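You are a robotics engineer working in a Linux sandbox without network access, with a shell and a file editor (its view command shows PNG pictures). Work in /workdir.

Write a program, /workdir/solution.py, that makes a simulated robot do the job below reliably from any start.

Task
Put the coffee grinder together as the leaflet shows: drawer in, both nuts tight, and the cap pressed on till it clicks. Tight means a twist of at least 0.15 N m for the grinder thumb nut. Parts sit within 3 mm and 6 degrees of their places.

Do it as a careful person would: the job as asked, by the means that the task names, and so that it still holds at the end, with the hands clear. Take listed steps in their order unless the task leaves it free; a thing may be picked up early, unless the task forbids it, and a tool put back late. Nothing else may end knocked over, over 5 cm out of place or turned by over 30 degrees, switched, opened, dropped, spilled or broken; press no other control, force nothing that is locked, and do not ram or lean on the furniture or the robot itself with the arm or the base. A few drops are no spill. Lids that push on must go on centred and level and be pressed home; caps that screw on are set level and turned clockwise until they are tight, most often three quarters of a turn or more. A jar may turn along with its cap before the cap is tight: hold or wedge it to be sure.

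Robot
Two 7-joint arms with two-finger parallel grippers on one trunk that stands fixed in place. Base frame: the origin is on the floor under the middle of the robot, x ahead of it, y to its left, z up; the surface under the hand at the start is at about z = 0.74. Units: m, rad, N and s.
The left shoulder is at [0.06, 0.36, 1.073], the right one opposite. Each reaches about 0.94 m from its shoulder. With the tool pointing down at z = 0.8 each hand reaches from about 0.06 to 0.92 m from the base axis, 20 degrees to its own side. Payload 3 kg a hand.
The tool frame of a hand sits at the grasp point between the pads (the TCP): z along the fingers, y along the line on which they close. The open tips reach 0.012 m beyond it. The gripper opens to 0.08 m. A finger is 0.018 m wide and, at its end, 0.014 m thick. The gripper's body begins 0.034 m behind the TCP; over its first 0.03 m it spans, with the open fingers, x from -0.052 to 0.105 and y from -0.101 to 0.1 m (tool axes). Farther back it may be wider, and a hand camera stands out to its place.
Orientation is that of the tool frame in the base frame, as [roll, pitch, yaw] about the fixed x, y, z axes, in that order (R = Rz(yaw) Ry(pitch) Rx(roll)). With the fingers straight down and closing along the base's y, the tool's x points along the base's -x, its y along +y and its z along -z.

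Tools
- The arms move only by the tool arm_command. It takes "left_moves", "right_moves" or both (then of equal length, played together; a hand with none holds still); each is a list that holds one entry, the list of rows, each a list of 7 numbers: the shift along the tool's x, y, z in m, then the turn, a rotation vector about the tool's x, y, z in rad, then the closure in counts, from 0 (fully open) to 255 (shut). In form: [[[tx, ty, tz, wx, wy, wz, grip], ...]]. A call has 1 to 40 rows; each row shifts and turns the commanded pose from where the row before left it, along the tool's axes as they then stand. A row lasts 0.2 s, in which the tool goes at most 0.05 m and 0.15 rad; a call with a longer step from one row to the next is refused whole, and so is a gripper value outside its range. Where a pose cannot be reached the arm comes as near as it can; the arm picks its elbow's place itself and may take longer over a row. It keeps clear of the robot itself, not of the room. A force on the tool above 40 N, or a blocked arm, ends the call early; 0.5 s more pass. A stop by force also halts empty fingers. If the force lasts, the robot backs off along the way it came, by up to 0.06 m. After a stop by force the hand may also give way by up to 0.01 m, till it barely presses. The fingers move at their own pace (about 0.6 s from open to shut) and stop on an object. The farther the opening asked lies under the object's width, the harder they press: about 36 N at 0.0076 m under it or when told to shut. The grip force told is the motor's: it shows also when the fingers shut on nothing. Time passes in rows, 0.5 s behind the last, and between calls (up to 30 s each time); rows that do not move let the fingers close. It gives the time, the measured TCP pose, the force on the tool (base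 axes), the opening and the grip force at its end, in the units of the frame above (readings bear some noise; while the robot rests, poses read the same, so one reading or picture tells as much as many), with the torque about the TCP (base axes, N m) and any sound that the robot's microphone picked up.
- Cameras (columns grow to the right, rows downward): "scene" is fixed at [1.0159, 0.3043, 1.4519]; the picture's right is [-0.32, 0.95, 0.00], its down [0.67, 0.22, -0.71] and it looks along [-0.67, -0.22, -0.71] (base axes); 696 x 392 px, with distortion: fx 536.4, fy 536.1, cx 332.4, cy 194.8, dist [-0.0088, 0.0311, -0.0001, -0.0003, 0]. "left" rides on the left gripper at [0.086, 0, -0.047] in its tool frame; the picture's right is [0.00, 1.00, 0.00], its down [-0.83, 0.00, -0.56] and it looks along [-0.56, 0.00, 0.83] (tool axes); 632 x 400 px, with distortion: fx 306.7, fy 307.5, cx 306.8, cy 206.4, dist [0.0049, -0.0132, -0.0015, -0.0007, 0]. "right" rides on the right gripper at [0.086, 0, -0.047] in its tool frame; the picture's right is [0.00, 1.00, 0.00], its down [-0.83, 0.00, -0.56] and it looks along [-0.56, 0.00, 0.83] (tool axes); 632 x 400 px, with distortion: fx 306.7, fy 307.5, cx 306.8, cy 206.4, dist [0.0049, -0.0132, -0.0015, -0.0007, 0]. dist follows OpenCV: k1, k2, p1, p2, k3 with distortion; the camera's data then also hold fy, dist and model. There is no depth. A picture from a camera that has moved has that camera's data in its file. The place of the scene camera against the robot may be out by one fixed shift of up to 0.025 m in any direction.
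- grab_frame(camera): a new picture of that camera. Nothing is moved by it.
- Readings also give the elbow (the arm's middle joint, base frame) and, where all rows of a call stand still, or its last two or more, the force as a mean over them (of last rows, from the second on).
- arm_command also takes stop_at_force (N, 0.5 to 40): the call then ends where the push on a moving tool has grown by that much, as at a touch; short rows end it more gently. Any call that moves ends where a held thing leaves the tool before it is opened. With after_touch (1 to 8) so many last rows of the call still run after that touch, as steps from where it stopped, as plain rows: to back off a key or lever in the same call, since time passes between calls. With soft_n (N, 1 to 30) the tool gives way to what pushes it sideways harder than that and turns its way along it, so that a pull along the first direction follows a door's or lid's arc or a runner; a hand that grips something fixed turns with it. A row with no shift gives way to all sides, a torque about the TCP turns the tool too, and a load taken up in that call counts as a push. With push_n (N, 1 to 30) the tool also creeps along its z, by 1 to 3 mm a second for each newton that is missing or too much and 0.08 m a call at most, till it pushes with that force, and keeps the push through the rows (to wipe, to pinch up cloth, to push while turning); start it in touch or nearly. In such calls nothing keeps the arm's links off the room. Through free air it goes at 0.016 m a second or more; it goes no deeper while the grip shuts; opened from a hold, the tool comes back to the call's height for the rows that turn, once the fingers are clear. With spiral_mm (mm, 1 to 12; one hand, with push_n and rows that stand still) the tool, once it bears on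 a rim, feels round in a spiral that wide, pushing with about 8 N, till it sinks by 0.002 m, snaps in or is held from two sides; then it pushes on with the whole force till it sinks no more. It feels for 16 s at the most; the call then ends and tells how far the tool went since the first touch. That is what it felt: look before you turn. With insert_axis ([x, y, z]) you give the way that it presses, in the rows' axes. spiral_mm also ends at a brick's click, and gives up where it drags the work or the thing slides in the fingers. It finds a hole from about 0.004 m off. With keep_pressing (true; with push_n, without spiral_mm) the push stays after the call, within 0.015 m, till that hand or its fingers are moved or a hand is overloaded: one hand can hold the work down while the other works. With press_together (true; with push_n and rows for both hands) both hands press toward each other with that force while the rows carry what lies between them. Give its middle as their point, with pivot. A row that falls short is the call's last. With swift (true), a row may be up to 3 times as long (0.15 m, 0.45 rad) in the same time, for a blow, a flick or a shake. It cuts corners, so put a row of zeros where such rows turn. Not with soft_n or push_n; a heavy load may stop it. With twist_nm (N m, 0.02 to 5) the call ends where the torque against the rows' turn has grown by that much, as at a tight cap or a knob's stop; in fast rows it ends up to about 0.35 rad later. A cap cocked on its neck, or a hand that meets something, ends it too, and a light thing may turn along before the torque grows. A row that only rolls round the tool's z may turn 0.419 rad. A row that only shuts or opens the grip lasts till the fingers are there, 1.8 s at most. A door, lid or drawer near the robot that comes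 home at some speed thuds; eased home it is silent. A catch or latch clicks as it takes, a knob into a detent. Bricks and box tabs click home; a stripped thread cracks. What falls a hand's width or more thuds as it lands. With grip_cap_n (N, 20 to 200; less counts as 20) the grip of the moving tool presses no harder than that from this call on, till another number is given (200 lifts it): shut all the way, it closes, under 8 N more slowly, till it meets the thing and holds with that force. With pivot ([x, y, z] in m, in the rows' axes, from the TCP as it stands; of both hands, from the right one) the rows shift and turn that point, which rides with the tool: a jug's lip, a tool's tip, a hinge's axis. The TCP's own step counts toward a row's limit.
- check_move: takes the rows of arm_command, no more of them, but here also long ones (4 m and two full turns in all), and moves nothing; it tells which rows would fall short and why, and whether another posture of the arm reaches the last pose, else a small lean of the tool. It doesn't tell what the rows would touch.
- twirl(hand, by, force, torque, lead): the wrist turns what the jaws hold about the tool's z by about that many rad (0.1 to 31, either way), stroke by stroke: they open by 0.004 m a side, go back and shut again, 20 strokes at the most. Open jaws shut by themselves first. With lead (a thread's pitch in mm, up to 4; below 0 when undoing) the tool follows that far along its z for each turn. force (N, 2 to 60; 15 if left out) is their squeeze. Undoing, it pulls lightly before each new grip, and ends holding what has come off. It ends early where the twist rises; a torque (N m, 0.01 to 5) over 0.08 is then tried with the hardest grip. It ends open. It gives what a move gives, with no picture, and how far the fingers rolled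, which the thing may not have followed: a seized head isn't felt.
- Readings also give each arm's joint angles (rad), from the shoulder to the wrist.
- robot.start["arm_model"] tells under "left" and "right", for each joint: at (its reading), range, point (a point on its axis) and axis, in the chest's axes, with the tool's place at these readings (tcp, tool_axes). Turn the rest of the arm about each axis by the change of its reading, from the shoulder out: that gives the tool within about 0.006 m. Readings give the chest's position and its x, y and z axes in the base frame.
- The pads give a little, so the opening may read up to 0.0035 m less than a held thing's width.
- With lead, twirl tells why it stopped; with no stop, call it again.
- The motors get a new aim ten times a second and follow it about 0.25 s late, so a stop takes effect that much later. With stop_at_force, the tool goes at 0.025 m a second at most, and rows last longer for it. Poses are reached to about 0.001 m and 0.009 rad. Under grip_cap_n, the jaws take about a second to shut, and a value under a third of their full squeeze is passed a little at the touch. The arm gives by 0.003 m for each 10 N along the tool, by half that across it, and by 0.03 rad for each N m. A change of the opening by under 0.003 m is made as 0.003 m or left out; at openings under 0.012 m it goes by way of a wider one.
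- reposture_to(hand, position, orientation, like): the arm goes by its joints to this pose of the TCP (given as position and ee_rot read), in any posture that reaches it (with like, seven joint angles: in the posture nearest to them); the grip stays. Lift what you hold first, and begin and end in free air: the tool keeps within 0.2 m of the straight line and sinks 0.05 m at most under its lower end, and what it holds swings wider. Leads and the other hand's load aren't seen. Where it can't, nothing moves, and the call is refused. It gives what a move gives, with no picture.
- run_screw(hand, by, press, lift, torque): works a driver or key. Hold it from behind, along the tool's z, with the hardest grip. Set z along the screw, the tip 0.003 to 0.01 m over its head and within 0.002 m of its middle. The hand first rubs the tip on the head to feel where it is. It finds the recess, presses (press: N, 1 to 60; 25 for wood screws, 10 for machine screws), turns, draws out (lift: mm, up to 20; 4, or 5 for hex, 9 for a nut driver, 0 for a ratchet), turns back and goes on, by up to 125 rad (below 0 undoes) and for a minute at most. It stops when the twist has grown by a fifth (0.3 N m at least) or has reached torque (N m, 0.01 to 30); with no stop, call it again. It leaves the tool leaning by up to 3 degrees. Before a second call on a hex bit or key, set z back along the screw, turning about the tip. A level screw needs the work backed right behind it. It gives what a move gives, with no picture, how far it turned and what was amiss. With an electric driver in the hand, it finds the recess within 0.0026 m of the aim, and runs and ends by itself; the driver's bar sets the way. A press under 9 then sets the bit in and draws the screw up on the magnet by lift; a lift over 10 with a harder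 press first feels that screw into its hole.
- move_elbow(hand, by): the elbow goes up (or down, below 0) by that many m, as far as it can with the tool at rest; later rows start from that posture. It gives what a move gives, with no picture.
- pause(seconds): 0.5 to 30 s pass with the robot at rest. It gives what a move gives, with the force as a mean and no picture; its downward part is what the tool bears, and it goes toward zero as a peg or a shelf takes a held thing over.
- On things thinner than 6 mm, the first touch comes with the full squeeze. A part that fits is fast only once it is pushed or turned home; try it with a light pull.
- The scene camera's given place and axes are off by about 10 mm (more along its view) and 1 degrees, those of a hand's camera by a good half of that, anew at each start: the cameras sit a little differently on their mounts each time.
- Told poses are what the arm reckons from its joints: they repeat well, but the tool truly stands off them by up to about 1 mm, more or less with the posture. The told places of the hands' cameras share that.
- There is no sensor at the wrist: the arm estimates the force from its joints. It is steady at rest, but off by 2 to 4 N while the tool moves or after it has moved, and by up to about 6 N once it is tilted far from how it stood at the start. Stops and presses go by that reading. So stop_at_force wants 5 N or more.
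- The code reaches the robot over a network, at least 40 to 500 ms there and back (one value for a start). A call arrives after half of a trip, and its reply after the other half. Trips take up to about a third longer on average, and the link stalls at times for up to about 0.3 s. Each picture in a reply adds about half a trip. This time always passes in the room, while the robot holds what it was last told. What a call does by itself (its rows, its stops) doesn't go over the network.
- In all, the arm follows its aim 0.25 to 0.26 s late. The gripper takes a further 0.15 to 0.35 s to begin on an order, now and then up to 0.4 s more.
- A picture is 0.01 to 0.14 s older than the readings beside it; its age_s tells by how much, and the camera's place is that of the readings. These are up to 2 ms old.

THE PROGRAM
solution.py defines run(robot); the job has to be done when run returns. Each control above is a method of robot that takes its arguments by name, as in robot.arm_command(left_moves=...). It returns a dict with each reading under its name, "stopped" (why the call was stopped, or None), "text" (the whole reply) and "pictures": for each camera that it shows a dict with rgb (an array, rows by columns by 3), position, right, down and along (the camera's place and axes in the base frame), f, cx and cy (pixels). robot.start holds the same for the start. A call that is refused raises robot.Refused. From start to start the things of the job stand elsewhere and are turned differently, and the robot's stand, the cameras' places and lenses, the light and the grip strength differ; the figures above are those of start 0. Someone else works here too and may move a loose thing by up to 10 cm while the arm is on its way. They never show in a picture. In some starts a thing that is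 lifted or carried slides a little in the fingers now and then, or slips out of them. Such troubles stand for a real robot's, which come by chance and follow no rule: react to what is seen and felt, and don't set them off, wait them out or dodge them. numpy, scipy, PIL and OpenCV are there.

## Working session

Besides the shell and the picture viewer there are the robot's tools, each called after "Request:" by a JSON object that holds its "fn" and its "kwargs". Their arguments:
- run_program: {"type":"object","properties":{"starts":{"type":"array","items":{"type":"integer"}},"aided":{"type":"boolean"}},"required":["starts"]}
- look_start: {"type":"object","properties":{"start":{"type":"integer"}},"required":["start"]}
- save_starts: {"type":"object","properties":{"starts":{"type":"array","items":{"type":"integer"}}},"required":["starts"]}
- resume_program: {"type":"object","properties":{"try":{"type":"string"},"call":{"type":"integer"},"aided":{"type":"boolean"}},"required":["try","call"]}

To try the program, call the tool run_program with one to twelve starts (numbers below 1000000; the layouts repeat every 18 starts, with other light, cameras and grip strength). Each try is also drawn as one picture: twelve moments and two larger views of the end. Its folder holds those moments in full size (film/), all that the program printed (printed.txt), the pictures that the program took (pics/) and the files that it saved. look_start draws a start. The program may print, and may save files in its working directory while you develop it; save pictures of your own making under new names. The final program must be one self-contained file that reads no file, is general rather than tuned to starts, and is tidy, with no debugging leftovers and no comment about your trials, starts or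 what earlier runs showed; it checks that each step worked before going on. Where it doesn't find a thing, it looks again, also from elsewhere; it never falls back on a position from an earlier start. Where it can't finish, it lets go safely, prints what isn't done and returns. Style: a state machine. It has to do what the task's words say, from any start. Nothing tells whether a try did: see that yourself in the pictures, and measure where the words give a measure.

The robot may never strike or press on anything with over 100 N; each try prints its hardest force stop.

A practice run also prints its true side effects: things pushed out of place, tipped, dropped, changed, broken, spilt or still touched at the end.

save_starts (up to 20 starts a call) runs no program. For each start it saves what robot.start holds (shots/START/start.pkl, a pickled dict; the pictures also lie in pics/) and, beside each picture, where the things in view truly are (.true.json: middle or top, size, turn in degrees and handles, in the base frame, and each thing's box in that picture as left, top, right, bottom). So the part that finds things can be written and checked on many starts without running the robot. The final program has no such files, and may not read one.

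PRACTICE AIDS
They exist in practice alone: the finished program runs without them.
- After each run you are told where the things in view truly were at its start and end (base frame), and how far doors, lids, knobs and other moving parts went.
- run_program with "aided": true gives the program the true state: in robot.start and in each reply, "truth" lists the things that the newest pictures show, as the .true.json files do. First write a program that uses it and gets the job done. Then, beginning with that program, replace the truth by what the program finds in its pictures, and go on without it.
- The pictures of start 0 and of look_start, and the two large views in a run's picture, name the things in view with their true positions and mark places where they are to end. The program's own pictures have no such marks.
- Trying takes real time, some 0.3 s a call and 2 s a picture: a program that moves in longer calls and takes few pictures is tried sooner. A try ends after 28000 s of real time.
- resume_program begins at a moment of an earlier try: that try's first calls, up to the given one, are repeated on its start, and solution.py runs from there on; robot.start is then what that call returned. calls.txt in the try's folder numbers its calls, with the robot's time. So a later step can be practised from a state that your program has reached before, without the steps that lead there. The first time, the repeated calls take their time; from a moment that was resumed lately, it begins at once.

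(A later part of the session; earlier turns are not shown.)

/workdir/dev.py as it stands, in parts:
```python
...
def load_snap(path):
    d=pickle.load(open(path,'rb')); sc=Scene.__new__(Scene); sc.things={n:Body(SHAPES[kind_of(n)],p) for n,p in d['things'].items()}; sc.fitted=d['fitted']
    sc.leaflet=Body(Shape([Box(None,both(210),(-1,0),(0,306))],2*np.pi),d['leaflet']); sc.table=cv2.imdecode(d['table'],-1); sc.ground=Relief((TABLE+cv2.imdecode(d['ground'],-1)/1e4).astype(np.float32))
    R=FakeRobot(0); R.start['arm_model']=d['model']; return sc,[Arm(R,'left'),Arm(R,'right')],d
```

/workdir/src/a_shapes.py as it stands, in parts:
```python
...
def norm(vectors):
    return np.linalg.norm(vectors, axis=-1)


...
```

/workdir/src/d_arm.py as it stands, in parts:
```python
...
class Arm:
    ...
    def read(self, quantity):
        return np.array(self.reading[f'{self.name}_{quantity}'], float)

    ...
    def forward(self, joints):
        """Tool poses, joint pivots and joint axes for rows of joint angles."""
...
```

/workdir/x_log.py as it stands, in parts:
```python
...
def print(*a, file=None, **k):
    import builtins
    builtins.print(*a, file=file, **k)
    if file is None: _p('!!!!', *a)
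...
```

View /workdir/v/a.png

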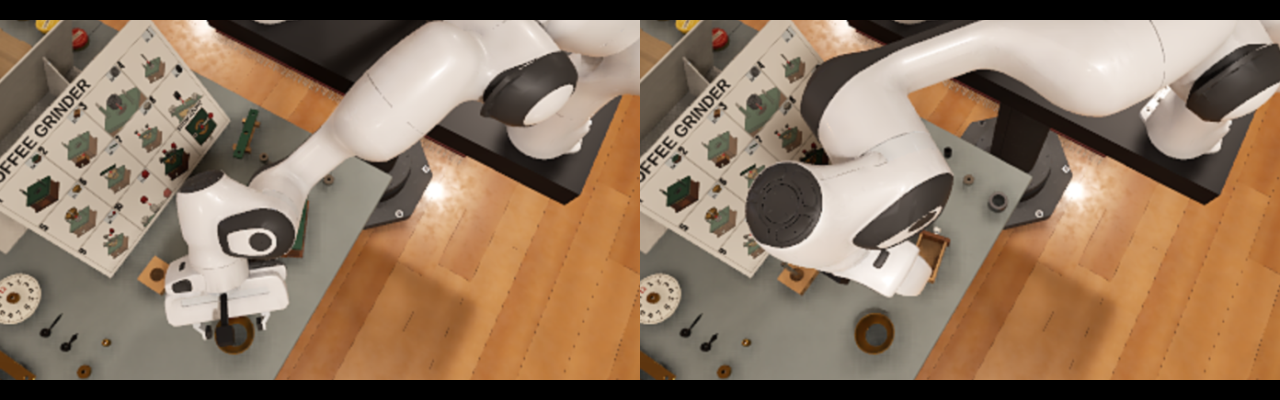

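```bash
cd /workdir; python3 - <<'E'
from dev import *
np.set_printoptions(precision=3)
for run in ('019_start57','019_start60','019_start52','019_start53'):
  C=pickle.load(open(f'/workdir/runs/{run}/calls.pkl','rb'))
  sc,arms,d=load_snap(sorted(glob.glob(f'runs/{run}/snaps/*'))[0])
  for i,(n,k,r) in enumerate(C):
    ks=[x for x in r if 'reach' in x]
    if ks:
        for a in arms:
            q=np.array(r[a.name+'_joint angles']); T,(P,),(A,)=a.forward(q[None])
            print(run,i+1,a.name,a.name+'_moves' in k,q,'tcp',T[0,:3,3],'z',T[0,:3,2],'wrist',P[4],'elbow',P[3])
        print(ks,str(r[ks[0]])[:300])
print(arms[0].shoulder,arms[1].shoulder)
E
./lg 019_start53 31 | grep -v "feel short\| miss \|stroke \|fit case\|elbow\|shift\|held" | awk '$1>=120' | head -120
```

```text
019_start57 10 left False [-0.298 -0.572 -0.333  2.26  -0.18   1.429  0.044] tcp [0.351 0.62  1.201] z [ 0.001  0.001 -1.   ] wrist [0.276 0.574 1.407] elbow [-0.049  0.355  1.381]
019_start57 10 right False [ 0.267  0.387  0.534  1.628 -0.38   1.382 -0.674] tcp [0.55  0.021 1.051] z [-0.001 -0.254 -0.967] wrist [0.496 0.007 1.268] elbow [ 0.227 -0.271  1.339]
['right hand out of reach, approached as far as the arm can'] row 1
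019_start57 13 left False [-0.298 -0.572 -0.333  2.262 -0.18   1.429  0.044] tcp [0.351 0.62  1.2  ] z [-0.001  0.    -1.   ] wrist [0.276 0.574 1.407] elbow [-0.049  0.355  1.381]
019_start57 13 right False [ 0.124  0.433  0.389  1.585 -0.353  1.079 -1.991] tcp [ 0.694 -0.082  1.051] z [ 0.154 -0.089 -0.984] wrist [ 0.592 -0.115  1.248] elbow [ 0.256 -0.304  1.328]
['right hand out of reach, approached as far as the arm can'] row 1
019_start57 15 left False [-0.534 -0.541 -0.154  2.264 -0.079  1.414 -0.054] tcp [0.351 0.621 1.2  ] z [ 0.001 -0.001 -1.   ] wrist [0.281 0.567 1.407] elbow [-0.026  0.324  1.386]
019_start57 15 right False [-0.593 -0.545 -0.11   2.271 -0.054  1.414 -0.08 ] tcp [ 0.348 -0.62   1.199] z [ 0.002  0.003 -1.   ] wrist [ 0.28  -0.565  1.407] elbow [-0.023 -0.315  1.386]
['left hand out of reach, approached as far as the arm can'] row 1
019_start57 20 left False [ 0.749  0.597  0.414  1.278 -0.368  1.637 -0.396] tcp [ 0.421 -0.185  1.049] z [-0.006  0.341 -0.94 ] wrist [ 0.388 -0.179  1.272] elbow [0.213 0.172 1.292]
019_start57 20 right False [-0.593 -0.545 -0.11   2.271 -0.054  1.414 -0.08 ] tcp [ 0.348 -0.62   1.199] z [ 0.002  0.003 -1.   ] wrist [ 0.28  -0.565  1.407] elbow [-0.023 -0.315  1.386]
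['left hand out of reach, approached as far as the arm can'] row 1
019_start57 25 left False [ 0.265  0.487  0.475  1.518 -0.421  1.152 -1.772] tcp [ 0.633 -0.038  1.05 ] z [ 0.154  0.089 -0.984] wrist [0.544 0.01  1.251] elbow [0.255 0.268 1.318]
019_start57 25 right False [-0.593 -0.545 -0.112  2.271 -0.054  1.414 -0.08 ] tcp [ 0.348 -0.62   1.199] z [ 0.002  0.004 -1.   ] wrist [ 0.279 -0.566  1.407] elbow [-0.023 -0.315  1.386]
['left hand out of reach, approached as far as the arm can'] row 1
019_start57 41 left False [-0.091 -0.627 -0.483  2.255 -0.279  1.459  0.136] tcp [0.35  0.62  1.202] z [ 0.002  0.002 -1.   ] wrist [0.27  0.581 1.408] elbow [-0.069  0.387  1.372]
019_start57 41 right False [ 0.469  0.658  0.182  1.878 -0.188  0.62  -1.023] tcp [0.565 0.022 0.802] z [ 0.     0.003 -1.   ] wrist [ 0.502 -0.04   1.008] elbow [ 0.283 -0.23   1.273]
['right hand out of reach, approached as far as the arm can'] row 1
019_start57 65 left False [-0.093 -0.625 -0.482  2.255 -0.278  1.459  0.134] tcp [0.35  0.62  1.201] z [-0.     0.002 -1.   ] wrist [0.271 0.581 1.408] elbow [-0.069  0.386  1.372]
019_start57 65 right False [ 0.293  0.572  0.3    1.845 -0.244  0.763 -1.255] tcp [ 0.602 -0.013  0.865] z [ 0.001 -0.008 -1.   ] wrist [ 0.535 -0.07   1.072] elbow [ 0.28  -0.268  1.296]
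['right hand out of reach, approached as far as the arm can'] row 1
019_start57 76 left False [-0.093 -0.625 -0.482  2.255 -0.278  1.459  0.134] tcp [0.35  0.62  1.201] z [-0.     0.002 -1.   ] wrist [0.271 0.581 1.408] elbow [-0.069  0.386  1.372]
019_start57 76 right False [ 0.     0.319  0.606  2.094 -0.248  0.796 -2.803] tcp [ 0.541 -0.039  0.934] z [-0.     0.004 -1.   ] wrist [ 0.478 -0.1    1.141] elbow [ 0.223 -0.313  1.352]
['right hand out of reach, approached as far as the arm can'] row 1
019_start57 84 left False [-0.094 -0.625 -0.482  2.255 -0.278  1.457  0.134] tcp [0.35  0.621 1.201] z [ 0.002  0.003 -1.   ] wrist [0.271 0.581 1.408] elbow [-0.069  0.386  1.372]
019_start57 84 right False [ 0.234  0.744  0.377  1.674 -0.353  0.782 -2.78 ] tcp [0.635 0.004 0.833] z [ 0.005  0.01  -1.   ] wrist [ 0.571 -0.059  1.039] elbow [ 0.316 -0.268  1.253]
['right hand out of reach, approached as far as the arm can'] row 1
019_start57 86 left False [-0.213 -0.593 -0.396  2.258 -0.22   1.442  0.079] tcp [0.35  0.62  1.201] z [ 0.     0.001 -1.   ] wrist [0.273 0.576 1.408] elbow [-0.058  0.367  1.377]
019_start57 86 right False [-0.66  -0.546 -0.061  2.281 -0.03   1.405 -0.106] tcp [ 0.347 -0.62   1.197] z [ 0.002  0.001 -1.   ] wrist [ 0.279 -0.563  1.404] elbow [-0.017 -0.306  1.386]
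['left hand out of reach, approached as far as the arm can'] row 1
019_start57 127 left False [-0.374 -0.55  -0.272  2.251 -0.15   1.431  0.01 ] tcp [0.353 0.621 1.202] z [-0.009  0.003 -1.   ] wrist [0.281 0.572 1.409] elbow [-0.039  0.345  1.384]
019_start57 127 right False [ 0.239  0.833  0.031  1.388 -0.026  0.922 -0.792] tcp [ 0.768 -0.17   0.851] z [-0.002  0.002 -1.   ] wrist [ 0.683 -0.194  1.058] elbow [ 0.34  -0.289  1.224]
['right hand out of reach, approached as far as the arm can'] row 1
019_start57 151 left False [-0.374 -0.55  -0.272  2.251 -0.15   1.431  0.01 ] tcp [0.353 0.621 1.202] z [-0.009  0.003 -1.   ] wrist [0.281 0.572 1.409] elbow [-0.039  0.345  1.384]
019_start57 151 right False [-0.567 -0.538 -0.127  2.264 -0.066  1.417 -0.068] tcp [ 0.35  -0.62   1.199] z [-0.004  0.003 -1.   ] wrist [ 0.282 -0.566  1.407] elbow [-0.023 -0.32   1.386]
['left hand out of reach, approached as far as the arm can'] row 1
019_start57 156 left False [ 0.712  0.503  0.443  1.435 -0.354  1.58  -0.374] tcp [ 0.401 -0.167  1.048] z [ 0.001  0.346 -0.938] wrist [ 0.368 -0.162  1.27 ] elbow [0.202 0.191 1.314]
019_start57 156 right False [-0.567 -0.539 -0.127  2.265 -0.066  1.417 -0.068] tcp [ 0.35  -0.62   1.199] z [-0.004  0.003 -1.   ] wrist [ 0.282 -0.566  1.407] elbow [-0.023 -0.319  1.386]
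['left hand out of reach, approached as far as the arm can'] row 1
019_start57 161 left False [ 0.237  0.4    0.471  1.642 -0.382  1.101 -1.777] tcp [ 0.616 -0.021  1.051] z [ 0.152  0.085 -0.985] wrist [0.526 0.027 1.251] elbow [0.237 0.279 1.335]
019_start57 161 right False [-0.567 -0.539 -0.127  2.265 -0.066  1.417 -0.068] tcp [ 0.35  -0.62   1.199] z [-0.004  0.003 -1.   ] wrist [ 0.282 -0.566  1.407] elbow [-0.023 -0.319  1.386]
['left hand out of reach, approached as far as the arm can'] row 1
019_start57 181 left False [ 0.59   0.504  0.105  1.435 -0.229  1.148 -1.843] tcp [ 0.635 -0.064  1.05 ] z [ 0.15   0.081 -0.985] wrist [ 0.541 -0.019  1.25 ] elbow [0.242 0.228 1.31 ]
019_start57 181 right False [-0.567 -0.539 -0.129  2.265 -0.068  1.417 -0.068] tcp [ 0.349 -0.621  1.199] z [-0.004  0.002 -1.   ] wrist [ 0.281 -0.567  1.407] elbow [-0.023 -0.32   1.386]
['left hand out of reach, approached as far as the arm can'] row 1
019_start57 191 left False [ 0.223 -0.742 -0.686  2.236 -0.44   1.525  0.298] tcp [0.353 0.621 1.2  ] z [ 0.003 -0.002 -1.   ] wrist [0.269 0.596 1.407] elbow [-0.091  0.448  1.349]
019_start57 191 right False [-0.126 -0.49   0.344  2.546  0.218  1.421  0.084] tcp [ 0.367 -0.265  1.05 ] z [-0.347  0.004 -0.938] wrist [ 0.357 -0.273  1.274] elbow [-0.016 -0.322  1.388]
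['right hand out of reach, approached as far as the arm can'] row 1
019_start57 196 left False [ 0.223 -0.742 -0.686  2.236 -0.44   1.525  0.298] tcp [0.353 0.621 1.2  ] z [ 0.003 -0.002 -1.   ] wrist [0.269 0.596 1.407] elbow [-0.091  0.448  1.349]
019_start57 196 right False [ 0.096  0.368  0.684  1.693 -0.428  1.372 -0.667] tcp [ 0.553 -0.005  1.05 ] z [ 0.001 -0.261 -0.965] wrist [ 0.498 -0.017  1.268] elbow [ 0.227 -0.292  1.345]
['right hand out of reach, approached as far as the arm can'] row 1
019_start57 199 left False [ 0.223 -0.742 -0.686  2.236 -0.44   1.524  0.297] tcp [0.353 0.621 1.2  ] z [ 0.004 -0.002 -1.   ] wrist [0.269 0.596 1.407] elbow [-0.091  0.448  1.349]
019_start57 199 right False [-0.054  0.431  0.553  1.63  -0.417  1.068 -1.983] tcp [ 0.696 -0.106  1.049] z [ 0.154 -0.083 -0.985] wrist [ 0.593 -0.141  1.247] elbow [ 0.258 -0.327  1.331]
['right hand out of reach, approached as far as the arm can'] row 1
019_start57 208 left False [ 0.22  -0.74  -0.684  2.236 -0.44   1.524  0.297] tcp [0.353 0.621 1.2  ] z [ 0.002  0.    -1.   ] wrist [0.269 0.595 1.407] elbow [-0.09   0.447  1.349]
019_start57 208 right False [ 0.628  0.422  0.12   1.518 -0.241  1.386 -0.759] tcp [0.565 0.04  1.051] z [-0.    -0.253 -0.967] wrist [0.505 0.031 1.267] elbow [ 0.219 -0.232  1.328]
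['right hand out of reach, approached as far as the arm can'] row 1
019_start57 212 left False [-0.457 -0.543 -0.213  2.26  -0.106  1.414 -0.026] tcp [0.353 0.621 1.2  ] z [ 0.004 -0.003 -1.   ] wrist [0.281 0.57  1.407] elbow [-0.032  0.334  1.385]
019_start57 212 right False [-0.408 -0.56  -0.248  2.267 -0.133  1.422 -0.002] tcp [ 0.35  -0.619  1.2  ] z [-0.001 -0.001 -1.   ] wrist [ 0.277 -0.569  1.407] elbow [-0.04  -0.339  1.383]
['left hand out of reach, approached as far as the arm can'] row 1
019_start57 217 left False [ 0.888  0.529  0.159  1.346 -0.251  1.583 -0.494] tcp [ 0.436 -0.164  1.049] z [-0.005  0.344 -0.939] wrist [ 0.395 -0.163  1.27 ] elbow [0.195 0.173 1.305]
019_start57 217 right False [-0.408 -0.56  -0.25   2.267 -0.133  1.422 -0.002] tcp [ 0.349 -0.62   1.2  ] z [-0.  0. -1.] wrist [ 0.277 -0.57   1.407] elbow [-0.04  -0.339  1.383]
['left hand out of reach, approached as far as the arm can'] row 1
019_start57 245 left False [ 0.157 -0.716 -0.646  2.243 -0.407  1.513  0.265] tcp [0.351 0.621 1.2  ] z [-0.002 -0.001 -1.   ] wrist [0.268 0.592 1.407] elbow [-0.088  0.434  1.354]
019_start57 245 right False [-0.408 -0.56  -0.25   2.265 -0.133  1.422 -0.003] tcp [ 0.35  -0.62   1.201] z [ 0.002 -0.001 -1.   ] wrist [ 0.277 -0.57   1.408] elbow [-0.04  -0.339  1.383]
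['right hand out of reach, approached as far as the arm can'] row 1
019_start57 248 left False [ 0.157 -0.716 -0.646  2.243 -0.405  1.513  0.265] tcp [0.351 0.62  1.2  ] z [-0.001 -0.002 -1.   ] wrist [0.268 0.592 1.407] elbow [-0.088  0.434  1.354]
019_start57 248 right False [ 0.07  -0.553  0.234  2.608  0.211  1.419  0.178] tcp [ 0.339 -0.244  1.05 ] z [-0.34   0.003 -0.94 ] wrist [ 0.328 -0.26   1.274] elbow [-0.039 -0.348  1.384]
['right hand out of reach, approached as far as the arm can'] row 1
019_start57 253 left False [ 0.155 -0.716 -0.646  2.243 -0.405  1.513  0.265] tcp [0.35  0.621 1.2  ] z [-0.001 -0.002 -1.   ] wrist [0.267 0.592 1.407] elbow [-0.088  0.433  1.354]
019_start57 253 right False [ 0.426  0.29   0.349  1.733 -0.288  1.333 -0.705] tcp [0.526 0.016 1.049] z [-0.004 -0.256 -0.967] wrist [0.47  0.004 1.267] elbow [ 0.198 -0.266  1.353]
['right hand out of reach, approached as far as the arm can'] row 1
019_start57 269 left False [-0.271 -0.576 -0.354  2.258 -0.192  1.435  0.056] tcp [0.351 0.621 1.2  ] z [-0.002 -0.001 -1.   ] wrist [0.276 0.575 1.408] elbow [-0.051  0.359  1.38 ]
019_start57 269 right False [-0.55  -0.545 -0.145  2.272 -0.07   1.41  -0.065] tcp [ 0.349 -0.62   1.198] z [ 0.004  0.004 -1.   ] wrist [ 0.279 -0.567  1.405] elbow [-0.026 -0.321  1.385]
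['left hand out of reach, approached as far as the arm can'] row 1
019_start57 278 left True [ 0.48   1.019  0.089  0.508 -0.024  1.782  0.297] tcp [ 0.706 -0.012  1.05 ] z [-0.168  0.039 -0.985] wrist [0.666 0.025 1.268] elbow [0.334 0.209 1.169]
019_start57 278 right False [-0.55  -0.545 -0.147  2.272 -0.07   1.41  -0.065] tcp [ 0.349 -0.621  1.198] z [ 0.004  0.005 -1.   ] wrist [ 0.278 -0.568  1.405] elbow [-0.027 -0.321  1.385]
['left hand out of reach, approached as far as the arm can'] row 22 (row 22: the arm is stretched; short by 0.006 m and 0.105 rad)
019_start57 279 left True [ 0.482  1.025  0.087  0.476 -0.023  1.808  0.293] tcp [ 0.704 -0.01   1.058] z [-0.168  0.039 -0.985] wrist [0.664 0.026 1.276] elbow [0.334 0.209 1.167]
019_start57 279 right False [-0.55  -0.545 -0.147  2.272 -0.07   1.41  -0.065] tcp [ 0.349 -0.621  1.198] z [ 0.004  0.005 -1.   ] wrist [ 0.278 -0.568  1.405] elbow [-0.027 -0.321  1.385]
['left hand out of reach, approached as far as the arm can'] row 3 (row 3: the arm is stretched; short by 0.006 m and 0.0 rad)
019_start60 10 left False [-0.309 -0.574 -0.325  2.264 -0.178  1.429  0.044] tcp [0.35 0.62 1.2 ] z [-0.     0.002 -1.   ] wrist [0.275 0.573 1.407] elbow [-0.049  0.353  1.381]
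019_start60 10 right False [ 0.599  0.344  0.141  1.639 -0.244  1.347 -0.763] tcp [0.549 0.022 1.049] z [-0.002 -0.257 -0.966] wrist [0.489 0.013 1.266] elbow [ 0.205 -0.247  1.343]
['right hand out of reach, approached as far as the arm can'] row 1
019_start60 14 left False [-0.541 -0.545 -0.148  2.267 -0.079  1.414 -0.052] tcp [0.35 0.62 1.2 ] z [ 0.     0.002 -1.   ] wrist [0.28  0.566 1.407] elbow [-0.027  0.322  1.385]
019_start60 14 right False [-0.398 -0.555 -0.258  2.262 -0.138  1.424  0.002] tcp [ 0.35  -0.621  1.2  ] z [-0.003  0.    -1.   ] wrist [ 0.278 -0.571  1.407] elbow [-0.039 -0.341  1.383]
['left hand out of reach, approached as far as the arm can'] row 1
019_start60 17 left False [ 0.218 -0.271  0.414  2.379 -0.113  1.166 -0.906] tcp [0.42  0.129 1.05 ] z [-0.002  0.257 -0.966] wrist [0.351 0.128 1.265] elbow [0.041 0.33  1.397]
019_start60 17 right False [-0.398 -0.555 -0.258  2.262 -0.138  1.426  0.002] tcp [ 0.35 -0.62  1.2 ] z [-0.005  0.002 -1.   ] wrist [ 0.278 -0.571  1.407] elbow [-0.039 -0.341  1.383]
['left hand out of reach, approached as far as the arm can'] row 1
019_start60 20 left False [ 0.75   0.59   0.412  1.286 -0.37   1.632 -0.403] tcp [ 0.42  -0.184  1.05 ] z [ 0.     0.341 -0.94 ] wrist [ 0.386 -0.178  1.273] elbow [0.212 0.173 1.293]
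019_start60 20 right False [-0.398 -0.555 -0.258  2.262 -0.136  1.424  0.002] tcp [ 0.351 -0.62   1.2  ] z [-0.002  0.002 -1.   ] wrist [ 0.278 -0.571  1.407] elbow [-0.039 -0.341  1.383]
['left hand out of reach, approached as far as the arm can'] row 1
019_start60 25 left False [ 0.271  0.49   0.469  1.51  -0.417  1.159 -1.77 ] tcp [ 0.634 -0.038  1.05 ] z [ 0.15   0.09  -0.985] wrist [0.545 0.009 1.251] elbow [0.256 0.267 1.317]
019_start60 25 right False [-0.398 -0.555 -0.258  2.262 -0.138  1.426  0.002] tcp [ 0.35 -0.62  1.2 ] z [-0.005  0.002 -1.   ] wrist [ 0.278 -0.571  1.407] elbow [-0.039 -0.341  1.383]
['left hand out of reach, approached as far as the arm can'] row 1
019_start60 32 left True [ 0.613  0.716  0.953  1.6   -1.119  1.627 -0.775] tcp [ 0.316 -0.226  0.986] z [ 0.526  0.335 -0.782] wrist [ 0.216 -0.217  1.187] elbow [0.22  0.165 1.28 ]
019_start60 32 right False [-0.398 -0.555 -0.258  2.262 -0.138  1.424  0.002] tcp [ 0.35  -0.621  1.2  ] z [-0.003  0.    -1.   ] wrist [ 0.278 -0.571  1.407] elbow [-0.039 -0.341  1.383]
['left hand out of reach, approached as far as the arm can'] row 23 (row 23: the arm would meet the other arm; short by 0.03 m and 0.122 rad)
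019_start60 34 left False [ 0.995  0.466  0.417  1.592 -0.799  1.484 -0.953] tcp [ 0.318 -0.223  1.035] z [ 0.525  0.336 -0.782] wrist [ 0.205 -0.211  1.229] elbow [0.146 0.166 1.321]
019_start60 34 right False [-0.398 -0.555 -0.258  2.262 -0.138  1.426  0.002] tcp [ 0.35 -0.62  1.2 ] z [-0.005  0.002 -1.   ] wrist [ 0.278 -0.571  1.407] elbow [-0.039 -0.341  1.383]
['left hand out of reach, approached as far as the arm can'] row 1
< truncated lines 103-116 >
...right False [-0.443 -0.55  -0.222  2.265 -0.119  1.417 -0.019] tcp [ 0.351 -0.62   1.199] z [-0.002 -0.002 -1.   ] wrist [ 0.279 -0.569  1.406] elbow [-0.035 -0.335  1.384]
['left hand out of reach, approached as far as the arm can'] row 1
019_start52 109 left False [ 0.623  0.689 -0.021  1.539  0.48   1.389  0.627] tcp [ 0.517 -0.06   0.886] z [-0.573 -0.142 -0.807] wrist [0.568 0.007 1.095] elbow [0.276 0.207 1.264]
019_start52 109 right False [-0.443 -0.55  -0.223  2.265 -0.119  1.417 -0.019] tcp [ 0.351 -0.621  1.199] z [-0.001 -0.001 -1.   ] wrist [ 0.279 -0.569  1.406] elbow [-0.035 -0.335  1.384]
['left hand out of reach, approached as far as the arm can'] row 1
019_start52 229 left False [ 0.379  0.534  0.351  1.794 -0.234  0.853 -2.932] tcp [ 0.563 -0.059  0.907] z [ 0.001 -0.001 -1.   ] wrist [0.504 0.007 1.114] elbow [0.261 0.249 1.305]
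019_start52 229 right False [-0.443 -0.552 -0.223  2.265 -0.119  1.415 -0.019] tcp [ 0.351 -0.621  1.2  ] z [ 0.002 -0.003 -1.   ] wrist [ 0.279 -0.569  1.407] elbow [-0.036 -0.335  1.384]
['left hand out of reach, approached as far as the arm can'] row 1
019_start52 293 left False [ 0.468  0.52   0.251  1.794 -0.166  0.85  -2.793] tcp [ 0.563 -0.058  0.907] z [-0.001  0.002 -1.   ] wrist [0.501 0.004 1.114] elbow [0.253 0.24  1.307]
019_start52 293 right False [-0.443 -0.552 -0.223  2.265 -0.119  1.415 -0.019] tcp [ 0.351 -0.621  1.2  ] z [ 0.002 -0.003 -1.   ] wrist [ 0.279 -0.569  1.407] elbow [-0.036 -0.335  1.384]
['left hand out of reach, approached as far as the arm can'] row 1
019_start52 295 left False [-0.393 -0.543 -0.267  2.262 -0.136  1.414 -0.003] tcp [0.353 0.623 1.195] z [-0.003 -0.005 -1.   ] wrist [0.281 0.575 1.403] elbow [-0.036  0.344  1.384]
019_start52 295 right False [-0.443 -0.552 -0.223  2.265 -0.119  1.415 -0.019] tcp [ 0.351 -0.621  1.2  ] z [ 0.002 -0.003 -1.   ] wrist [ 0.279 -0.569  1.407] elbow [-0.036 -0.335  1.384]
['right hand out of reach, approached as far as the arm can'] row 1
019_start52 304 left False [-0.393 -0.543 -0.267  2.262 -0.136  1.414 -0.003] tcp [0.353 0.623 1.195] z [-0.003 -0.005 -1.   ] wrist [0.281 0.575 1.403] elbow [-0.036  0.344  1.384]
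019_start52 304 right False [ 0.929  0.504  0.15   2.272 -0.204  0.375 -0.67 ] tcp [0.297 0.11  0.776] z [ 0.003  0.001 -1.   ] wrist [0.269 0.027 0.983] elbow [ 0.184 -0.173  1.31 ]
['right hand out of reach, approached as far as the arm can'] row 1
019_start52 327 left False [-0.393 -0.543 -0.267  2.262 -0.134  1.414 -0.003] tcp [0.353 0.623 1.195] z [-0.002 -0.007 -1.   ] wrist [0.281 0.575 1.403] elbow [-0.036  0.344  1.384]
019_start52 327 right False [-0.45  -0.56  -0.218  2.271 -0.113  1.421 -0.016] tcp [ 0.348 -0.618  1.2  ] z [ 0.002  0.003 -1.   ] wrist [ 0.276 -0.568  1.407] elbow [-0.038 -0.333  1.383]
['left hand out of reach, approached as far as the arm can'] row 1
019_start52 336 left False [ 0.44   0.525  0.3    1.422 -0.335  1.169 -1.794] tcp [ 0.637 -0.064  1.051] z [ 0.15   0.08  -0.985] wrist [ 0.546 -0.016  1.251] elbow [0.255 0.241 1.307]
019_start52 336 right False [-0.45  -0.56  -0.218  2.271 -0.115  1.421 -0.016] tcp [ 0.348 -0.618  1.2  ] z [ 0.001  0.001 -1.   ] wrist [ 0.276 -0.568  1.407] elbow [-0.038 -0.333  1.383]
['left hand out of reach, approached as far as the arm can'] row 1
019_start53 6 left False [-0.182 -0.6   -0.419  2.26  -0.236  1.443  0.099] tcp [0.35  0.621 1.2  ] z [-0.001  0.002 -1.   ] wrist [0.273 0.577 1.407] elbow [-0.06   0.372  1.376]
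019_start53 6 right False [ 0.045 -0.463  0.251  2.538  0.195  1.4    0.185] tcp [ 0.365 -0.24   1.05 ] z [-0.341 -0.004 -0.94 ] wrist [ 0.354 -0.255  1.274] elbow [-0.011 -0.343  1.391]
['right hand out of reach, approached as far as the arm can'] row 1
019_start53 11 left False [-0.182 -0.6   -0.419  2.26  -0.236  1.443  0.099] tcp [0.35  0.621 1.2  ] z [-0.001  0.002 -1.   ] wrist [0.273 0.577 1.407] elbow [-0.06   0.372  1.376]
019_start53 11 right False [ 0.328  0.374  0.463  1.634 -0.36   1.374 -0.686] tcp [0.549 0.021 1.05 ] z [ 0.003 -0.261 -0.965] wrist [0.493 0.009 1.267] elbow [ 0.222 -0.266  1.34 ]
['right hand out of reach, approached as far as the arm can'] row 1
019_start53 14 left False [-0.182 -0.6   -0.419  2.26  -0.236  1.443  0.099] tcp [0.35  0.621 1.2  ] z [-0.001  0.002 -1.   ] wrist [0.273 0.577 1.407] elbow [-0.06   0.372  1.376]
019_start53 14 right False [ 0.424  0.407  0.024  1.593 -0.175  1.049 -2.087] tcp [ 0.694 -0.083  1.049] z [ 0.149 -0.086 -0.985] wrist [ 0.588 -0.109  1.246] elbow [ 0.242 -0.276  1.33 ]
['right hand out of reach, approached as far as the arm can'] row 1
019_start53 16 left False [-0.356 -0.565 -0.29   2.265 -0.159  1.424  0.023] tcp [0.35  0.621 1.2  ] z [-0.002  0.003 -1.   ] wrist [0.277 0.572 1.407] elbow [-0.044  0.346  1.382]
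019_start53 16 right False [-0.248 -0.581 -0.372  2.262 -0.201  1.431  0.065] tcp [ 0.351 -0.621  1.199] z [ 0.001  0.001 -1.   ] wrist [ 0.275 -0.576  1.406] elbow [-0.053 -0.362  1.379]
['left hand out of reach, approached as far as the arm can'] row 1
019_start53 25 left False [ 0.611  0.447  0.04   1.524 -0.201  1.11  -1.885] tcp [ 0.635 -0.038  1.05 ] z [ 0.152  0.088 -0.984] wrist [0.538 0.003 1.249] elbow [0.231 0.236 1.322]
019_start53 25 right False [-0.248 -0.581 -0.372  2.262 -0.201  1.431  0.063] tcp [ 0.351 -0.621  1.199] z [ 0.001  0.001 -1.   ] wrist [ 0.275 -0.576  1.406] elbow [-0.053 -0.362  1.379]
['left hand out of reach, approached as far as the arm can'] row 1
019_start53 47 left False [ 0.658  0.756 -0.045  1.487  0.031  0.908  0.405] tcp [ 0.641 -0.056  0.864] z [-0.003  0.01  -1.   ] wrist [ 0.57  -0.008  1.072] elbow [0.281 0.194 1.246]
019_start53 47 right False [-0.248 -0.581 -0.372  2.26  -0.201  1.431  0.063] tcp [ 0.351 -0.621  1.2  ] z [ 0.003  0.    -1.   ] wrist [ 0.275 -0.576  1.407] elbow [-0.053 -0.362  1.379]
['left hand out of reach, approached as far as the arm can'] row 1
019_start53 49 left False [-0.103 -0.611 -0.476  2.253 -0.269  1.456  0.131] tcp [0.351 0.621 1.199] z [-0.006 -0.002 -1.   ] wrist [0.274 0.581 1.406] elbow [-0.064  0.385  1.374]
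019_start53 49 right False [-0.426 -0.552 -0.237  2.264 -0.124  1.415 -0.012] tcp [ 0.351 -0.621  1.2  ] z [ 0.003 -0.001 -1.   ] wrist [ 0.279 -0.57   1.406] elbow [-0.037 -0.337  1.384]
['right hand out of reach, approached as far as the arm can'] row 1
019_start53 188 left False [-0.108 -0.609 -0.473  2.253 -0.267  1.456  0.129] tcp [0.351 0.621 1.199] z [-0.007 -0.002 -1.   ] wrist [0.274 0.581 1.406] elbow [-0.064  0.384  1.374]
019_start53 188 right False [ 0.197  0.461  0.414  1.824 -0.234  0.902 -3.105] tcp [ 0.602 -0.013  0.941] z [ 0.003 -0.001 -1.   ] wrist [ 0.535 -0.07   1.148] elbow [ 0.258 -0.287  1.322]
['right hand out of reach, approached as far as the arm can'] row 1
019_start53 276 left False [-0.11  -0.609 -0.471  2.253 -0.265  1.456  0.127] tcp [0.351 0.621 1.199] z [-0.006 -0.003 -1.   ] wrist [0.274 0.581 1.406] elbow [-0.064  0.384  1.374]
019_start53 276 right False [ 0.827  0.508 -0.271  1.822  0.175  0.834  1.326] tcp [ 0.602 -0.005  0.906] z [ 0.001 -0.001 -1.   ] wrist [ 0.523 -0.044  1.113] elbow [ 0.227 -0.211  1.31 ]
['right hand out of reach, approached as far as the arm can'] row 1
019_start53 342 left False [-0.112 -0.609 -0.469  2.253 -0.265  1.456  0.127] tcp [0.351 0.621 1.199] z [-0.007 -0.002 -1.   ] wrist [0.274 0.581 1.407] elbow [-0.064  0.384  1.374]
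019_start53 342 right False [ 0.717  0.499 -0.152  1.819  0.101  0.834  1.365] tcp [ 0.603 -0.005  0.906] z [-0.004  0.    -1.   ] wrist [ 0.527 -0.049  1.113] elbow [ 0.236 -0.223  1.311]
['right hand out of reach, approached as far as the arm can'] row 1
019_start53 344 left False [-0.218 -0.583 -0.393  2.257 -0.215  1.44   0.079] tcp [0.351 0.621 1.199] z [-0.005 -0.002 -1.   ] wrist [0.276 0.577 1.406] elbow [-0.054  0.367  1.379]
019_start53 344 right False [ 0.082 -0.696 -0.602  2.26  -0.37   1.491  0.23 ] tcp [ 0.347 -0.62   1.198] z [ 0.     0.003 -1.   ] wrist [ 0.265 -0.588  1.405] elbow [-0.086 -0.419  1.359]
['left hand out of reach, approached as far as the arm can'] row 1
019_start53 427 left False [ 0.55   0.805 -0.012  1.29   0.017  1.049 -2.009] tcp [ 0.699 -0.026  0.904] z [-0.005 -0.004 -1.   ] wrist [0.624 0.02  1.111] elbow [0.304 0.212 1.232]
019_start53 427 right False [ 0.077 -0.695 -0.599  2.26  -0.367  1.489  0.227] tcp [ 0.347 -0.62   1.198] z [ 0.003  0.003 -1.   ] wrist [ 0.265 -0.588  1.405] elbow [-0.086 -0.418  1.359]
['left hand out of reach, approached as far as the arm can'] row 1
[0.06  0.36  1.073] [ 0.06  -0.36   1.073]
121 fit ring 0.58 [648.5 -18.1 800.6 -0.4 -0.4 -11.7] | [0.5 0 -0.6] tilt 0
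123 entered 80.65638905649553
126 == check hopper t 246.0 real 893
127 fit hopper 0.53 [649.2 -17.4 816.8 1. -0.2 -11.5] | [-0.1 -1.3 -4.8] tilt 0
127 CHECK hopper False [-0.3 -0.4 4.1 1. -0.1 0.]
127 == amend hopper t 246.0 real 895
127 !!!! hopper: it is not home yet
127 == choose hopper t 246.0 real 895
127 == pick hopper t 246.0 real 895
127 plan right tilt 36 drop 4 cost 10.5 
129 fit hopper 0.43 [648.4 -18.7 816.8 1. -0.1 6.6] | [0.6 0.1 -4.8] tilt 0
132 fit hopper 0.42 [648.3 -19.5 816.8 0 0 7.6] | [0.7 0.5 -4.8] tilt 0
135 == insert hopper t 256.9 real 924
137 fit ring 0.65 [649.3 -19.7 800.6 -0.4 -0.4 -11.6] | [-0.2 1.6 -0.6] tilt 0
139 fit ring 0.48 [650 -19. 800.5 -0.5 -0.2 -11.4] | [-1. 0.9 -0.6] tilt 0
141 entered 78.1639583903072
144 == check hopper t 276.1 real 984
145 fit hopper 0.93 [650.3 -18.6 812.8 0.2 -0.7 -11.4] | [-1.1 1.6 -0.8] tilt 0
145 CHECK hopper False [0.1 -0.6 0.2 0.2 -0.7 -0.]
145 == choose hopper t 276.1 real 986
145 == pick bridge t 276.1 real 986
145 plan right tilt 18 drop 8 cost 2.3 
147 fit bridge 0.88 [424.2 -176.1 752.3 0 0 170.] | [-0.2 1.1 -0.3] tilt 0 dyaw 0.0
150 fit bridge 0.86 [424.2 -176.1 752.4 0 0 170.] | [-0.2 1.1 -0.4] tilt 0 dyaw -0.0
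153 == insert bridge t 286.9 real 1013
155 fit spindle 0.00 [649.7 -18.2 800.6 0 0 -11.6] | [-0.7 0.2 -0.6] tilt 0
159 entered 157.7917012067561
163 entered 125.642466480253
167 == check bridge t 309.6 real 1104
168 fit bridge 0.67 [649.4 -18.9 853.9 0.6 -0.4 -11.5] | [-0.4 1.9 -1.9] tilt 0 dyaw 0.5
168 CHECK bridge False [0 -0.6 1.2 0.6 -0.1 -0.1]
168 == choose bridge t 309.6 real 1106
168 == pick nut 1 t 309.6 real 1106
168 plan right tilt 0 drop 0 cost 0.9 
170 fit nut 1 0.76 [526.1 -34.6 740 0 0 1.1] | [-0.1 0.6 -0.] tilt 0
173 fit nut 1 0.59 [526.6 -34.4 740.2 0 0 2.2] | [-0.6 0.4 -0.2] tilt 0
176 == insert nut 1 t 322.0 real 1137
182 entered 129.07750518373317
183 text: the right tool went since the first touch: [0.0015, 0.0054, -0.0002]
183 grope 125.37831893704465
184 == run_down nut 1 t 341.5 real 1227
186 !!!! nut 1: the fingers met something on the way to the nut
186 == recover nut 1 t 347.8 real 1236
192 == check nut 1 t 362.1 real 1265
193 fit nut 1 0.79 [602. -3.2 866.8 0.1 0.3 -12.2] | [0 1.3 -0.8] tilt 0
193 CHECK nut 1 False [0.1 -0.1 6.3 0 0.3 -0.]
193 == amend nut 1 t 362.1 real 1273
193 !!!! nut 1: it is not home yet
193 == run_down nut 1 t 362.1 real 1273
218 == tighten nut 1 t 443.8 real 1539
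222 twist -0.07 -0.0 [601.9 -3.1 876.7] [-0.5 0.7 0.8] 24.7
224 twist 0.16 -0.1 [601.8 -3.1 876.7] [0.9 -1.5 -0.2] 25.1
226 twist 0.05 -0.1 [601.8 -3.1 876.7] [-1.5 -2.4 -0.2] 24.9
228 twist 0.12 -0.2 [601.8 -3.1 876.8] [-0.1 -2. -0.1] 24.9
230 twist 0.1 -0.1 [601.5 -2.9 876.8] [-1.8 -1.5 -0.2] 25.3
232 twist 0.05 -0.0 [601.6 -2.9 876.8] [-0.6 -1.5 1.] 24.5
234 twist 0.06 -0.1 [601.9 -3. 876.9] [-1.6 -1.9 0.3] 25.0
236 twist 0.26 -0.0 [601.8 -2.9 876.9] [0.5 -0.6 -0.2] 25.2
240 twist 0.01 0.0 [601.9 -3.2 876.] [-1.6 -1.4 0.8] 25.1
242 twist 0.11 -0.1 [602. -3.2 876.1] [-0.5 -1.6 0.1] 24.6
244 twist 0.1 -0.1 [602. -3.1 876.1] [0.7 -0.3 1.7] 24.5
246 twist 0.12 -0.2 [601.7 -3.1 876.2] [0 -1.2 -0.1] 25.0
248 twist 0.16 -0.1 [601.7 -3.1 876.2] [-2.2 -0.1 -0.9] 25.2
250 twist 0.2 -0.0 [602.6 -3.5 876.2] [0.2 -0.7 -1.2] 25.4
252 twist 0.05 0.0 [602.1 -3.3 876.2] [-0.5 -2.5 0.3] 25.0
254 twist 0.13 -0.1 [601.8 -2.9 876.3] [-4. -1.7 0.9] 25.1
258 twist 0.09 0.0 [601.2 -3.3 876.4] [-0.7 -1.2 0.] 24.5
260 twist 0.22 -0.1 [601.2 -3.2 876.4] [-1. -1.3 -0.1] 24.7
262 twist 0.06 -0.0 [601.1 -3.1 876.5] [-0.5 -1.7 1.3] 24.7
264 twist -0.09 -0.2 [601.1 -2.9 876.5] [-0.2 -0.8 2.] 25.3
266 twist 0.13 0.0 [601.6 -2.9 876.5] [1.4 1. -0.4] 24.9
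268 twist 0.18 0.1 [601.3 -2.7 876.3] [0.2 1.2 -0.7] 24.8
270 twist 0.19 -0.0 [601.8 -3. 876.3] [1. 1.1 -0.9] 25.4
272 twist 0.1 -0.1 [601.6 -2.9 876.4] [-0.2 0 0.8] 24.7
274 == check nut 1 t 495.0 real 1835
275 fit nut 1 0.43 [602. -3.4 860.7 0 0.8 -12.1] | [-0.1 0.4 -0.8] tilt 0
275 CHECK nut 1 False [-0.1 -0.1 0.3 -0.1 0.8 0.]
275 == amend nut 1 t 495.0 real 1837
275 !!!! nut 1: it is not home yet
275 == run_down nut 1 t 495.0 real 1837
284 == tighten nut 1 t 519.5 real 1903
288 twist 0.15 1.2 [602.1 -2.2 876.6] [-1.5 0.8 -0.1] 25.3
290 twist 0.11 1.2 [601.6 -2.4 876.5] [-2.2 0.2 -0.5] 24.9
292 twist 0.16 1.2 [602.1 -2.2 876.6] [-0.3 0.7 -0.3] 25.1
294 twist 0.0 1.0 [601.7 -2.1 876.6] [-1.4 1.2 -0.1] 24.7
296 twist 0.08 1.1 [602.2 -2.1 876.6] [0.9 -0.2 0.9] 25.1
298 twist 0.12 1.2 [602. -2. 876.6] [-0.3 3.3 -0.5] 24.7
300 twist 0.03 1.0 [602.4 -2.6 876.7] [0.2 2. 0.1] 24.9
302 twist 0.05 1.0 [602.8 -3.2 876.9] [-0.8 -1.8 -1.1] 24.9
306 twist 0.25 1.0 [601.7 -3.3 875.8] [0 -1.5 0.7] 24.2
308 twist -0.05 0.9 [601.7 -3.1 875.8] [0.5 -0.2 2.1] 25.1
310 twist -0.01 0.8 [601.5 -3. 876.] [0.5 0 0.5] 24.9
312 twist 0.04 0.8 [601.9 -2.9 876.] [0.8 -0.6 -0.8] 24.7
314 twist 0.06 0.8 [601.4 -2.6 876.] [-0.9 -0.6 -0.8] 24.9
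316 twist 0.28 1.1 [601.9 -2.8 876.] [2.1 1.7 0.3] 25.5
318 twist 0.05 0.9 [602.4 -2.9 876.1] [1.4 2.3 0.5] 25.0
320 twist 0.17 0.9 [602.1 -2.8 876.4] [-0.2 1.1 0.3] 25.2
324 twist -0.05 0.9 [602.4 -3.2 876.3] [-0.6 -2. -0.5] 25.1
326 twist -0.1 0.8 [602.5 -3.3 876.3] [-0.5 -1.1 -1.] 24.5
328 twist 0.07 0.8 [602.5 -3.3 876.4] [0.1 -2.9 -0.1] 24.3
330 twist -0.13 0.7 [602.7 -3.3 876.4] [0.5 -1.5 -0.4] 24.9
332 twist -0.22 0.8 [602.8 -3.5 876.5] [0.2 -3.5 0.8] 24.6
334 twist 0.2 1.1 [601.9 -3. 876.5] [-0.7 -1.9 -0.3] 25.6
336 twist 0.05 1.0 [601.6 -2.6 876.7] [0 0 -0.5] 25.0
338 twist 0.0 0.9 [602.8 -3.6 876.6] [3. -1. -0.9] 25.0
340 == check nut 1 t 569.9 real 2206
341 fit nut 1 0.42 [602.3 -3.3 860.8 0.1 0.7 -13.] | [-0.3 1.3 -0.8] tilt 0
341 CHECK nut 1 False [0 -0.1 0.4 0 0.6 0.]
341 !!!! nut 1: it sits at its seat, but gave no sign of being fast
341 == choose nut 1 t 569.9 real 2208
341 == pick nut 2 t 569.9 real 2208
341 plan left tilt 0 drop 0 cost 1.2 
346 fit nut 2 0.71 [327.4 -125.1 740 0 0 -9.6] | [0.6 1.1 -0.1] tilt 0
349 fit nut 2 0.80 [327.5 -125.2 740.2 0 0 -7.7] | [0.5 1.2 -0.2] tilt 0
352 == insert nut 2 t 591.5 real 2254
358 entered 125.89351169373808
359 == run_down nut 2 t 603.0 real 2300
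383 == tighten nut 2 t 671.1 real 2624
387 twist -0.01 -0.0 [700 -24.4 876.3] [0.2 0.2 0.8] 24.4
389 twist 0.15 -0.1 [700 -24.4 876.3] [-1.2 0.7 0.8] 25.4
```

```bash
cd /workdir; cat > t_nut.py <<'E'
import pickle,sys,numpy as np,re
run=sys.argv[1]; C=pickle.load(open(f'/workdir/runs/{run}/calls.pkl','rb')); L=open(f'/workdir/runs/{run}/log.txt').read()
st=[(int(a),b,c) for a,b,c in re.findall(r'^(\d+) == (\w+) (nut \d|\w*)',L,re.M)]
tw={int(a):b for a,b in re.findall(r'^(\d+)   twist (\S+)',L,re.M)}
def things(r):
    T=r.get('truth') or []; return T['things'] if isinstance(T,dict) else T
for (a,s,n),(b,_,_) in zip(st,st[1:]):
    if s not in('tighten','run_down','insert') or 'nut' not in n: continue
    out=[]
    for i in range(a,b):
        if C[i] is None: continue
        nm,k,r=C[i]
        if nm=='arm_command': h='left' if 'left_moves' in k else 'right'; p=np.array(r[h+'_position']); g=r[h+'_grip_force']; m=r[h+'_moment'][2]; gap=r[h+'_finger_gap']
        N=[t for t in things(r) if 'thumb' in t['name']]
        if N and (nm=='grab_frame' or s=='run_down' and g>3):
            t=min(N,key=lambda t:np.linalg.norm(t['centre']-p)); cs=[x for x in things(r) if x['name']=='grinder case']
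            out.append('%.0f/%.1f'%(t['yaw']-(cs[0]['yaw'] if cs else 0),t['centre'][2]*1e3-860)+('(%s)'%tw[i+1] if i+1 in tw else ''))
    print(a,s,n,h,'grip',g,' '.join(out))
E
python3 t_nut.py 019_start53; echo; python3 t_nut.py 019_start52; echo; python3 t_nut.py 017_start49; python3 - <<'E'
import pickle
C=pickle.load(open('/workdir/runs/019_start53/calls.pkl','rb')); T=C[271][2]['truth']; T=T['things'] if isinstance(T,dict) else T
print([t for t in T if 'thumb' in t['name']][0])
E
```

```text
176 insert nut 1 right grip 0.1 -158/63.0 -157/24.0
184 run_down nut 1 right grip 0.2 
193 run_down nut 1 right grip 19.3 -64/12.0 28/11.0 121/11.0 -144/10.0 -52/9.0 40/8.0 131/8.0 -139/7.0
218 tighten nut 1 right grip 0.0 -149/7.0(-0.07) -160/7.0(0.16) -162/7.0(0.05) -162/7.0(0.12) -167/7.0(0.1) -167/7.0(0.05) -167/7.0(0.06) -168/7.0(0.26) -168/7.0(0.01) -168/7.0(0.11) 192/7.0(0.1) 192/7.0(0.12) 192/7.0(0.16) 191/7.0(0.2) 191/7.0(0.05) 191/7.0(0.13) 191/7.0(0.09) 191/7.0(0.22) 191/7.0(0.06) 191/7.0(-0.09) 191/7.0(0.13) 190/7.0(0.18) 190/7.0(0.19) 190/7.0(0.1)
275 run_down nut 1 right grip 19.1 190/7.0 189/7.0
284 tighten nut 1 right grip 0.0 189/7.0(0.15) 189/7.0(0.11) 189/7.0(0.16) 189/7.0(0.0) 189/7.0(0.08) 189/7.0(0.12) 189/7.0(0.03) 189/7.0(0.05) 189/7.0(0.25) 189/7.0(-0.05) 189/7.0(-0.01) 189/7.0(0.04) 189/7.0(0.06) 189/7.0(0.28) 189/7.0(0.05) 189/7.0(0.17) 189/7.0(-0.05) 189/7.0(-0.1) 189/7.0(0.07) 189/7.0(-0.13) 189/7.0(-0.22) 188/7.0(0.2) 188/7.0(0.05) 188/7.0(0.0)
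352 insert nut 2 left grip 0.0 -120/65.0 -120/23.0
359 run_down nut 2 left grip 18.6 -30/12.0 62/11.0 153/11.0 -116/10.0 -26/9.0 66/8.0 157/8.0 -112/7.0
383 tighten nut 2 left grip 0.1 -120/7.0(-0.01) -128/7.0(0.15) -134/7.0(0.29) -134/7.0(0.13) -134/7.0(-0.05) -134/7.0(0.2) -134/7.0(0.1) -134/7.0(-0.01) -134/7.0(0.08) -134/7.0(0.06) -135/7.0(0.26) -135/7.0(0.12) -135/7.0(0.06) -135/7.0(0.25) -135/7.0(0.18) -135/7.0(0.16) -135/7.0(0.1)

140 insert nut 1 left grip 0.1 275/64.0 274/23.0
147 run_down nut 1 left grip 4.9 6/12.0 96/11.0 188/11.0 285/10.0 217/8.0 311/7.0
171 tighten nut 1 left grip 0.1 301/7.0(-0.05) 290/7.0(-0.1) 280/7.0(-0.05) 274/7.0(0.0) 274/7.0(0.1) 267/7.0(0.16) 266/7.0(0.19) 266/7.0(-0.09) 266/7.0(0.2) 266/7.0(0.04) 266/7.0(0.06) 266/7.0(0.12) 265/7.0(0.15) 265/7.0(0.0) 265/7.0(0.21) 265/7.0(0.17) 265/7.0(0.05) 265/7.0(0.02) 265/7.0(0.05) 265/7.0(0.1) 265/7.0(0.24) 265/7.0(0.31) 264/7.0(0.18) 264/7.0(0.05)
228 run_down nut 1 left grip 3.7 265/7.0 265/7.0
237 tighten nut 1 left grip 0.1 264/7.0(0.14) 264/7.0(-0.04) 264/7.0(-0.0) 264/7.0(0.3) 264/7.0(0.12) 264/7.0(-0.05) 264/7.0(0.21) 264/7.0(0.06) 264/7.0(0.23) 264/7.0(0.05) 264/7.0(-0.01) 264/7.0(0.14) 264/7.0(-0.05) 264/7.0(0.14) 264/7.0(0.02) 263/7.0(0.15) 263/7.0(0.2) 263/7.0(0.16) 263/7.0(0.05) 263/7.0(0.26) 263/7.0(0.07) 263/7.0(0.11) 263/7.0(0.23)
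303 insert nut 2 right grip 16.6 
350 insert nut 2 left grip 0.1 251/62.0 249/23.0
357 run_down nut 2 left grip 2.4 
381 tighten nut 2 left grip 0.0 47/7.0(0.15) 37/7.0(-0.15) 26/7.0(-0.06) 16/7.0(0.02) 6/7.0(-0.01) -5/7.0(-0.04) 345/7.0(0.07) 335/7.0(0.1) 326/7.0(0.13) 316/7.0(-0.08) 306/7.0(0.06) 296/7.0(0.08) 285/7.0(0.01) 275/7.0(-0.11) 265/7.0(0.09) 254/7.0(0.13) 244/7.0(0.08) 234/7.0(0.12) 224/7.0(-0.08) 213/7.0(-0.02) 203/7.0(-0.31) 193/7.0(0.02) 183/7.0(-0.0) 172/7.0(0.1)
438 run_down nut 2 left grip 1.6 
445 tighten nut 2 left grip 0.1 165/7.0(-0.01) 155/7.0(0.05) 144/7.0(0.06) 134/7.0(-0.07) 124/7.0(-0.13) 113/7.0(-0.05) 103/7.0(-0.03) 93/7.0(0.17) 82/7.0(0.03) 72/7.0(0.04) 61/7.0(0.02) 51/7.0(-0.16) 41/7.0(-0.08) 31/7.0(0.0) 20/7.0(0.18) 10/7.0(-0.04) -2/7.0(0.15) 348/7.0(-0.02) 337/7.0(0.01) 327/7.0(-0.16) 317/7.0(0.14) 306/7.0(-0.01) 296/7.0(0.07) 286/7.0(-0.11)
502 run_down nut 2 left grip 2.7 109/7.0
509 tighten nut 2 left grip 0.1 286/7.0(0.06) 276/7.0(0.13) 265/7.0(0.06) 255/7.0(-0.01) 245/7.0(0.07) 234/7.0(-0.09) 224/7.0(-0.05) 214/7.0(-0.02) 203/7.0(0.03) 193/7.0(-0.02) 182/7.0(0.14) 172/7.0(-0.08) 162/7.0(-0.04) 151/7.0(-0.03) 141/7.0(-0.05) 131/7.0(-0.02) 120/7.0(-0.06) 110/7.0(-0.11) 100/7.0(-0.04) 90/7.0(-0.09) 79/7.0(-0.12) 69/7.0(-0.14) 59/7.0(0.07) 48/7.0(0.08)

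134 insert nut 1 left grip 0.1 -259/63.0 -259/23.0
141 run_down nut 1 left grip 18.1 -166/12.0 -74/11.0 -342/11.0 -251/10.0 -160/9.0 -72/8.0 -342/8.0 -251/7.0
165 tighten nut 1 left grip 0.0 -260/7.0(0.1) -264/7.0(0.31) -271/7.0(0.33) -276/7.0(0.25) -276/7.0(0.2) -276/7.0(0.07)
190 insert nut 2 left grip 0.1 -350/63.0 -350/22.0
197 run_down nut 2 left grip 18.1 -258/12.0 -166/11.0 -75/11.0 -344/10.0 -255/9.0 -165/8.0 -76/8.0 -345/7.0
221 tighten nut 2 left grip 0.1 5/7.0(0.12) 3/7.0(0.21) -1/7.0(0.18) -7/7.0(0.25) -8/7.0(0.33) -8/7.0(0.08) -8/7.0(0.36)
{'name': 'grinder thumb nut', 'centre': [0.328, -0.124, 0.747], 'size': [0.024, 0.024, 0.014], 'yaw': -176.0, 'tilt': 0, 'foot_top_z': [0.74, 0.754]}
```

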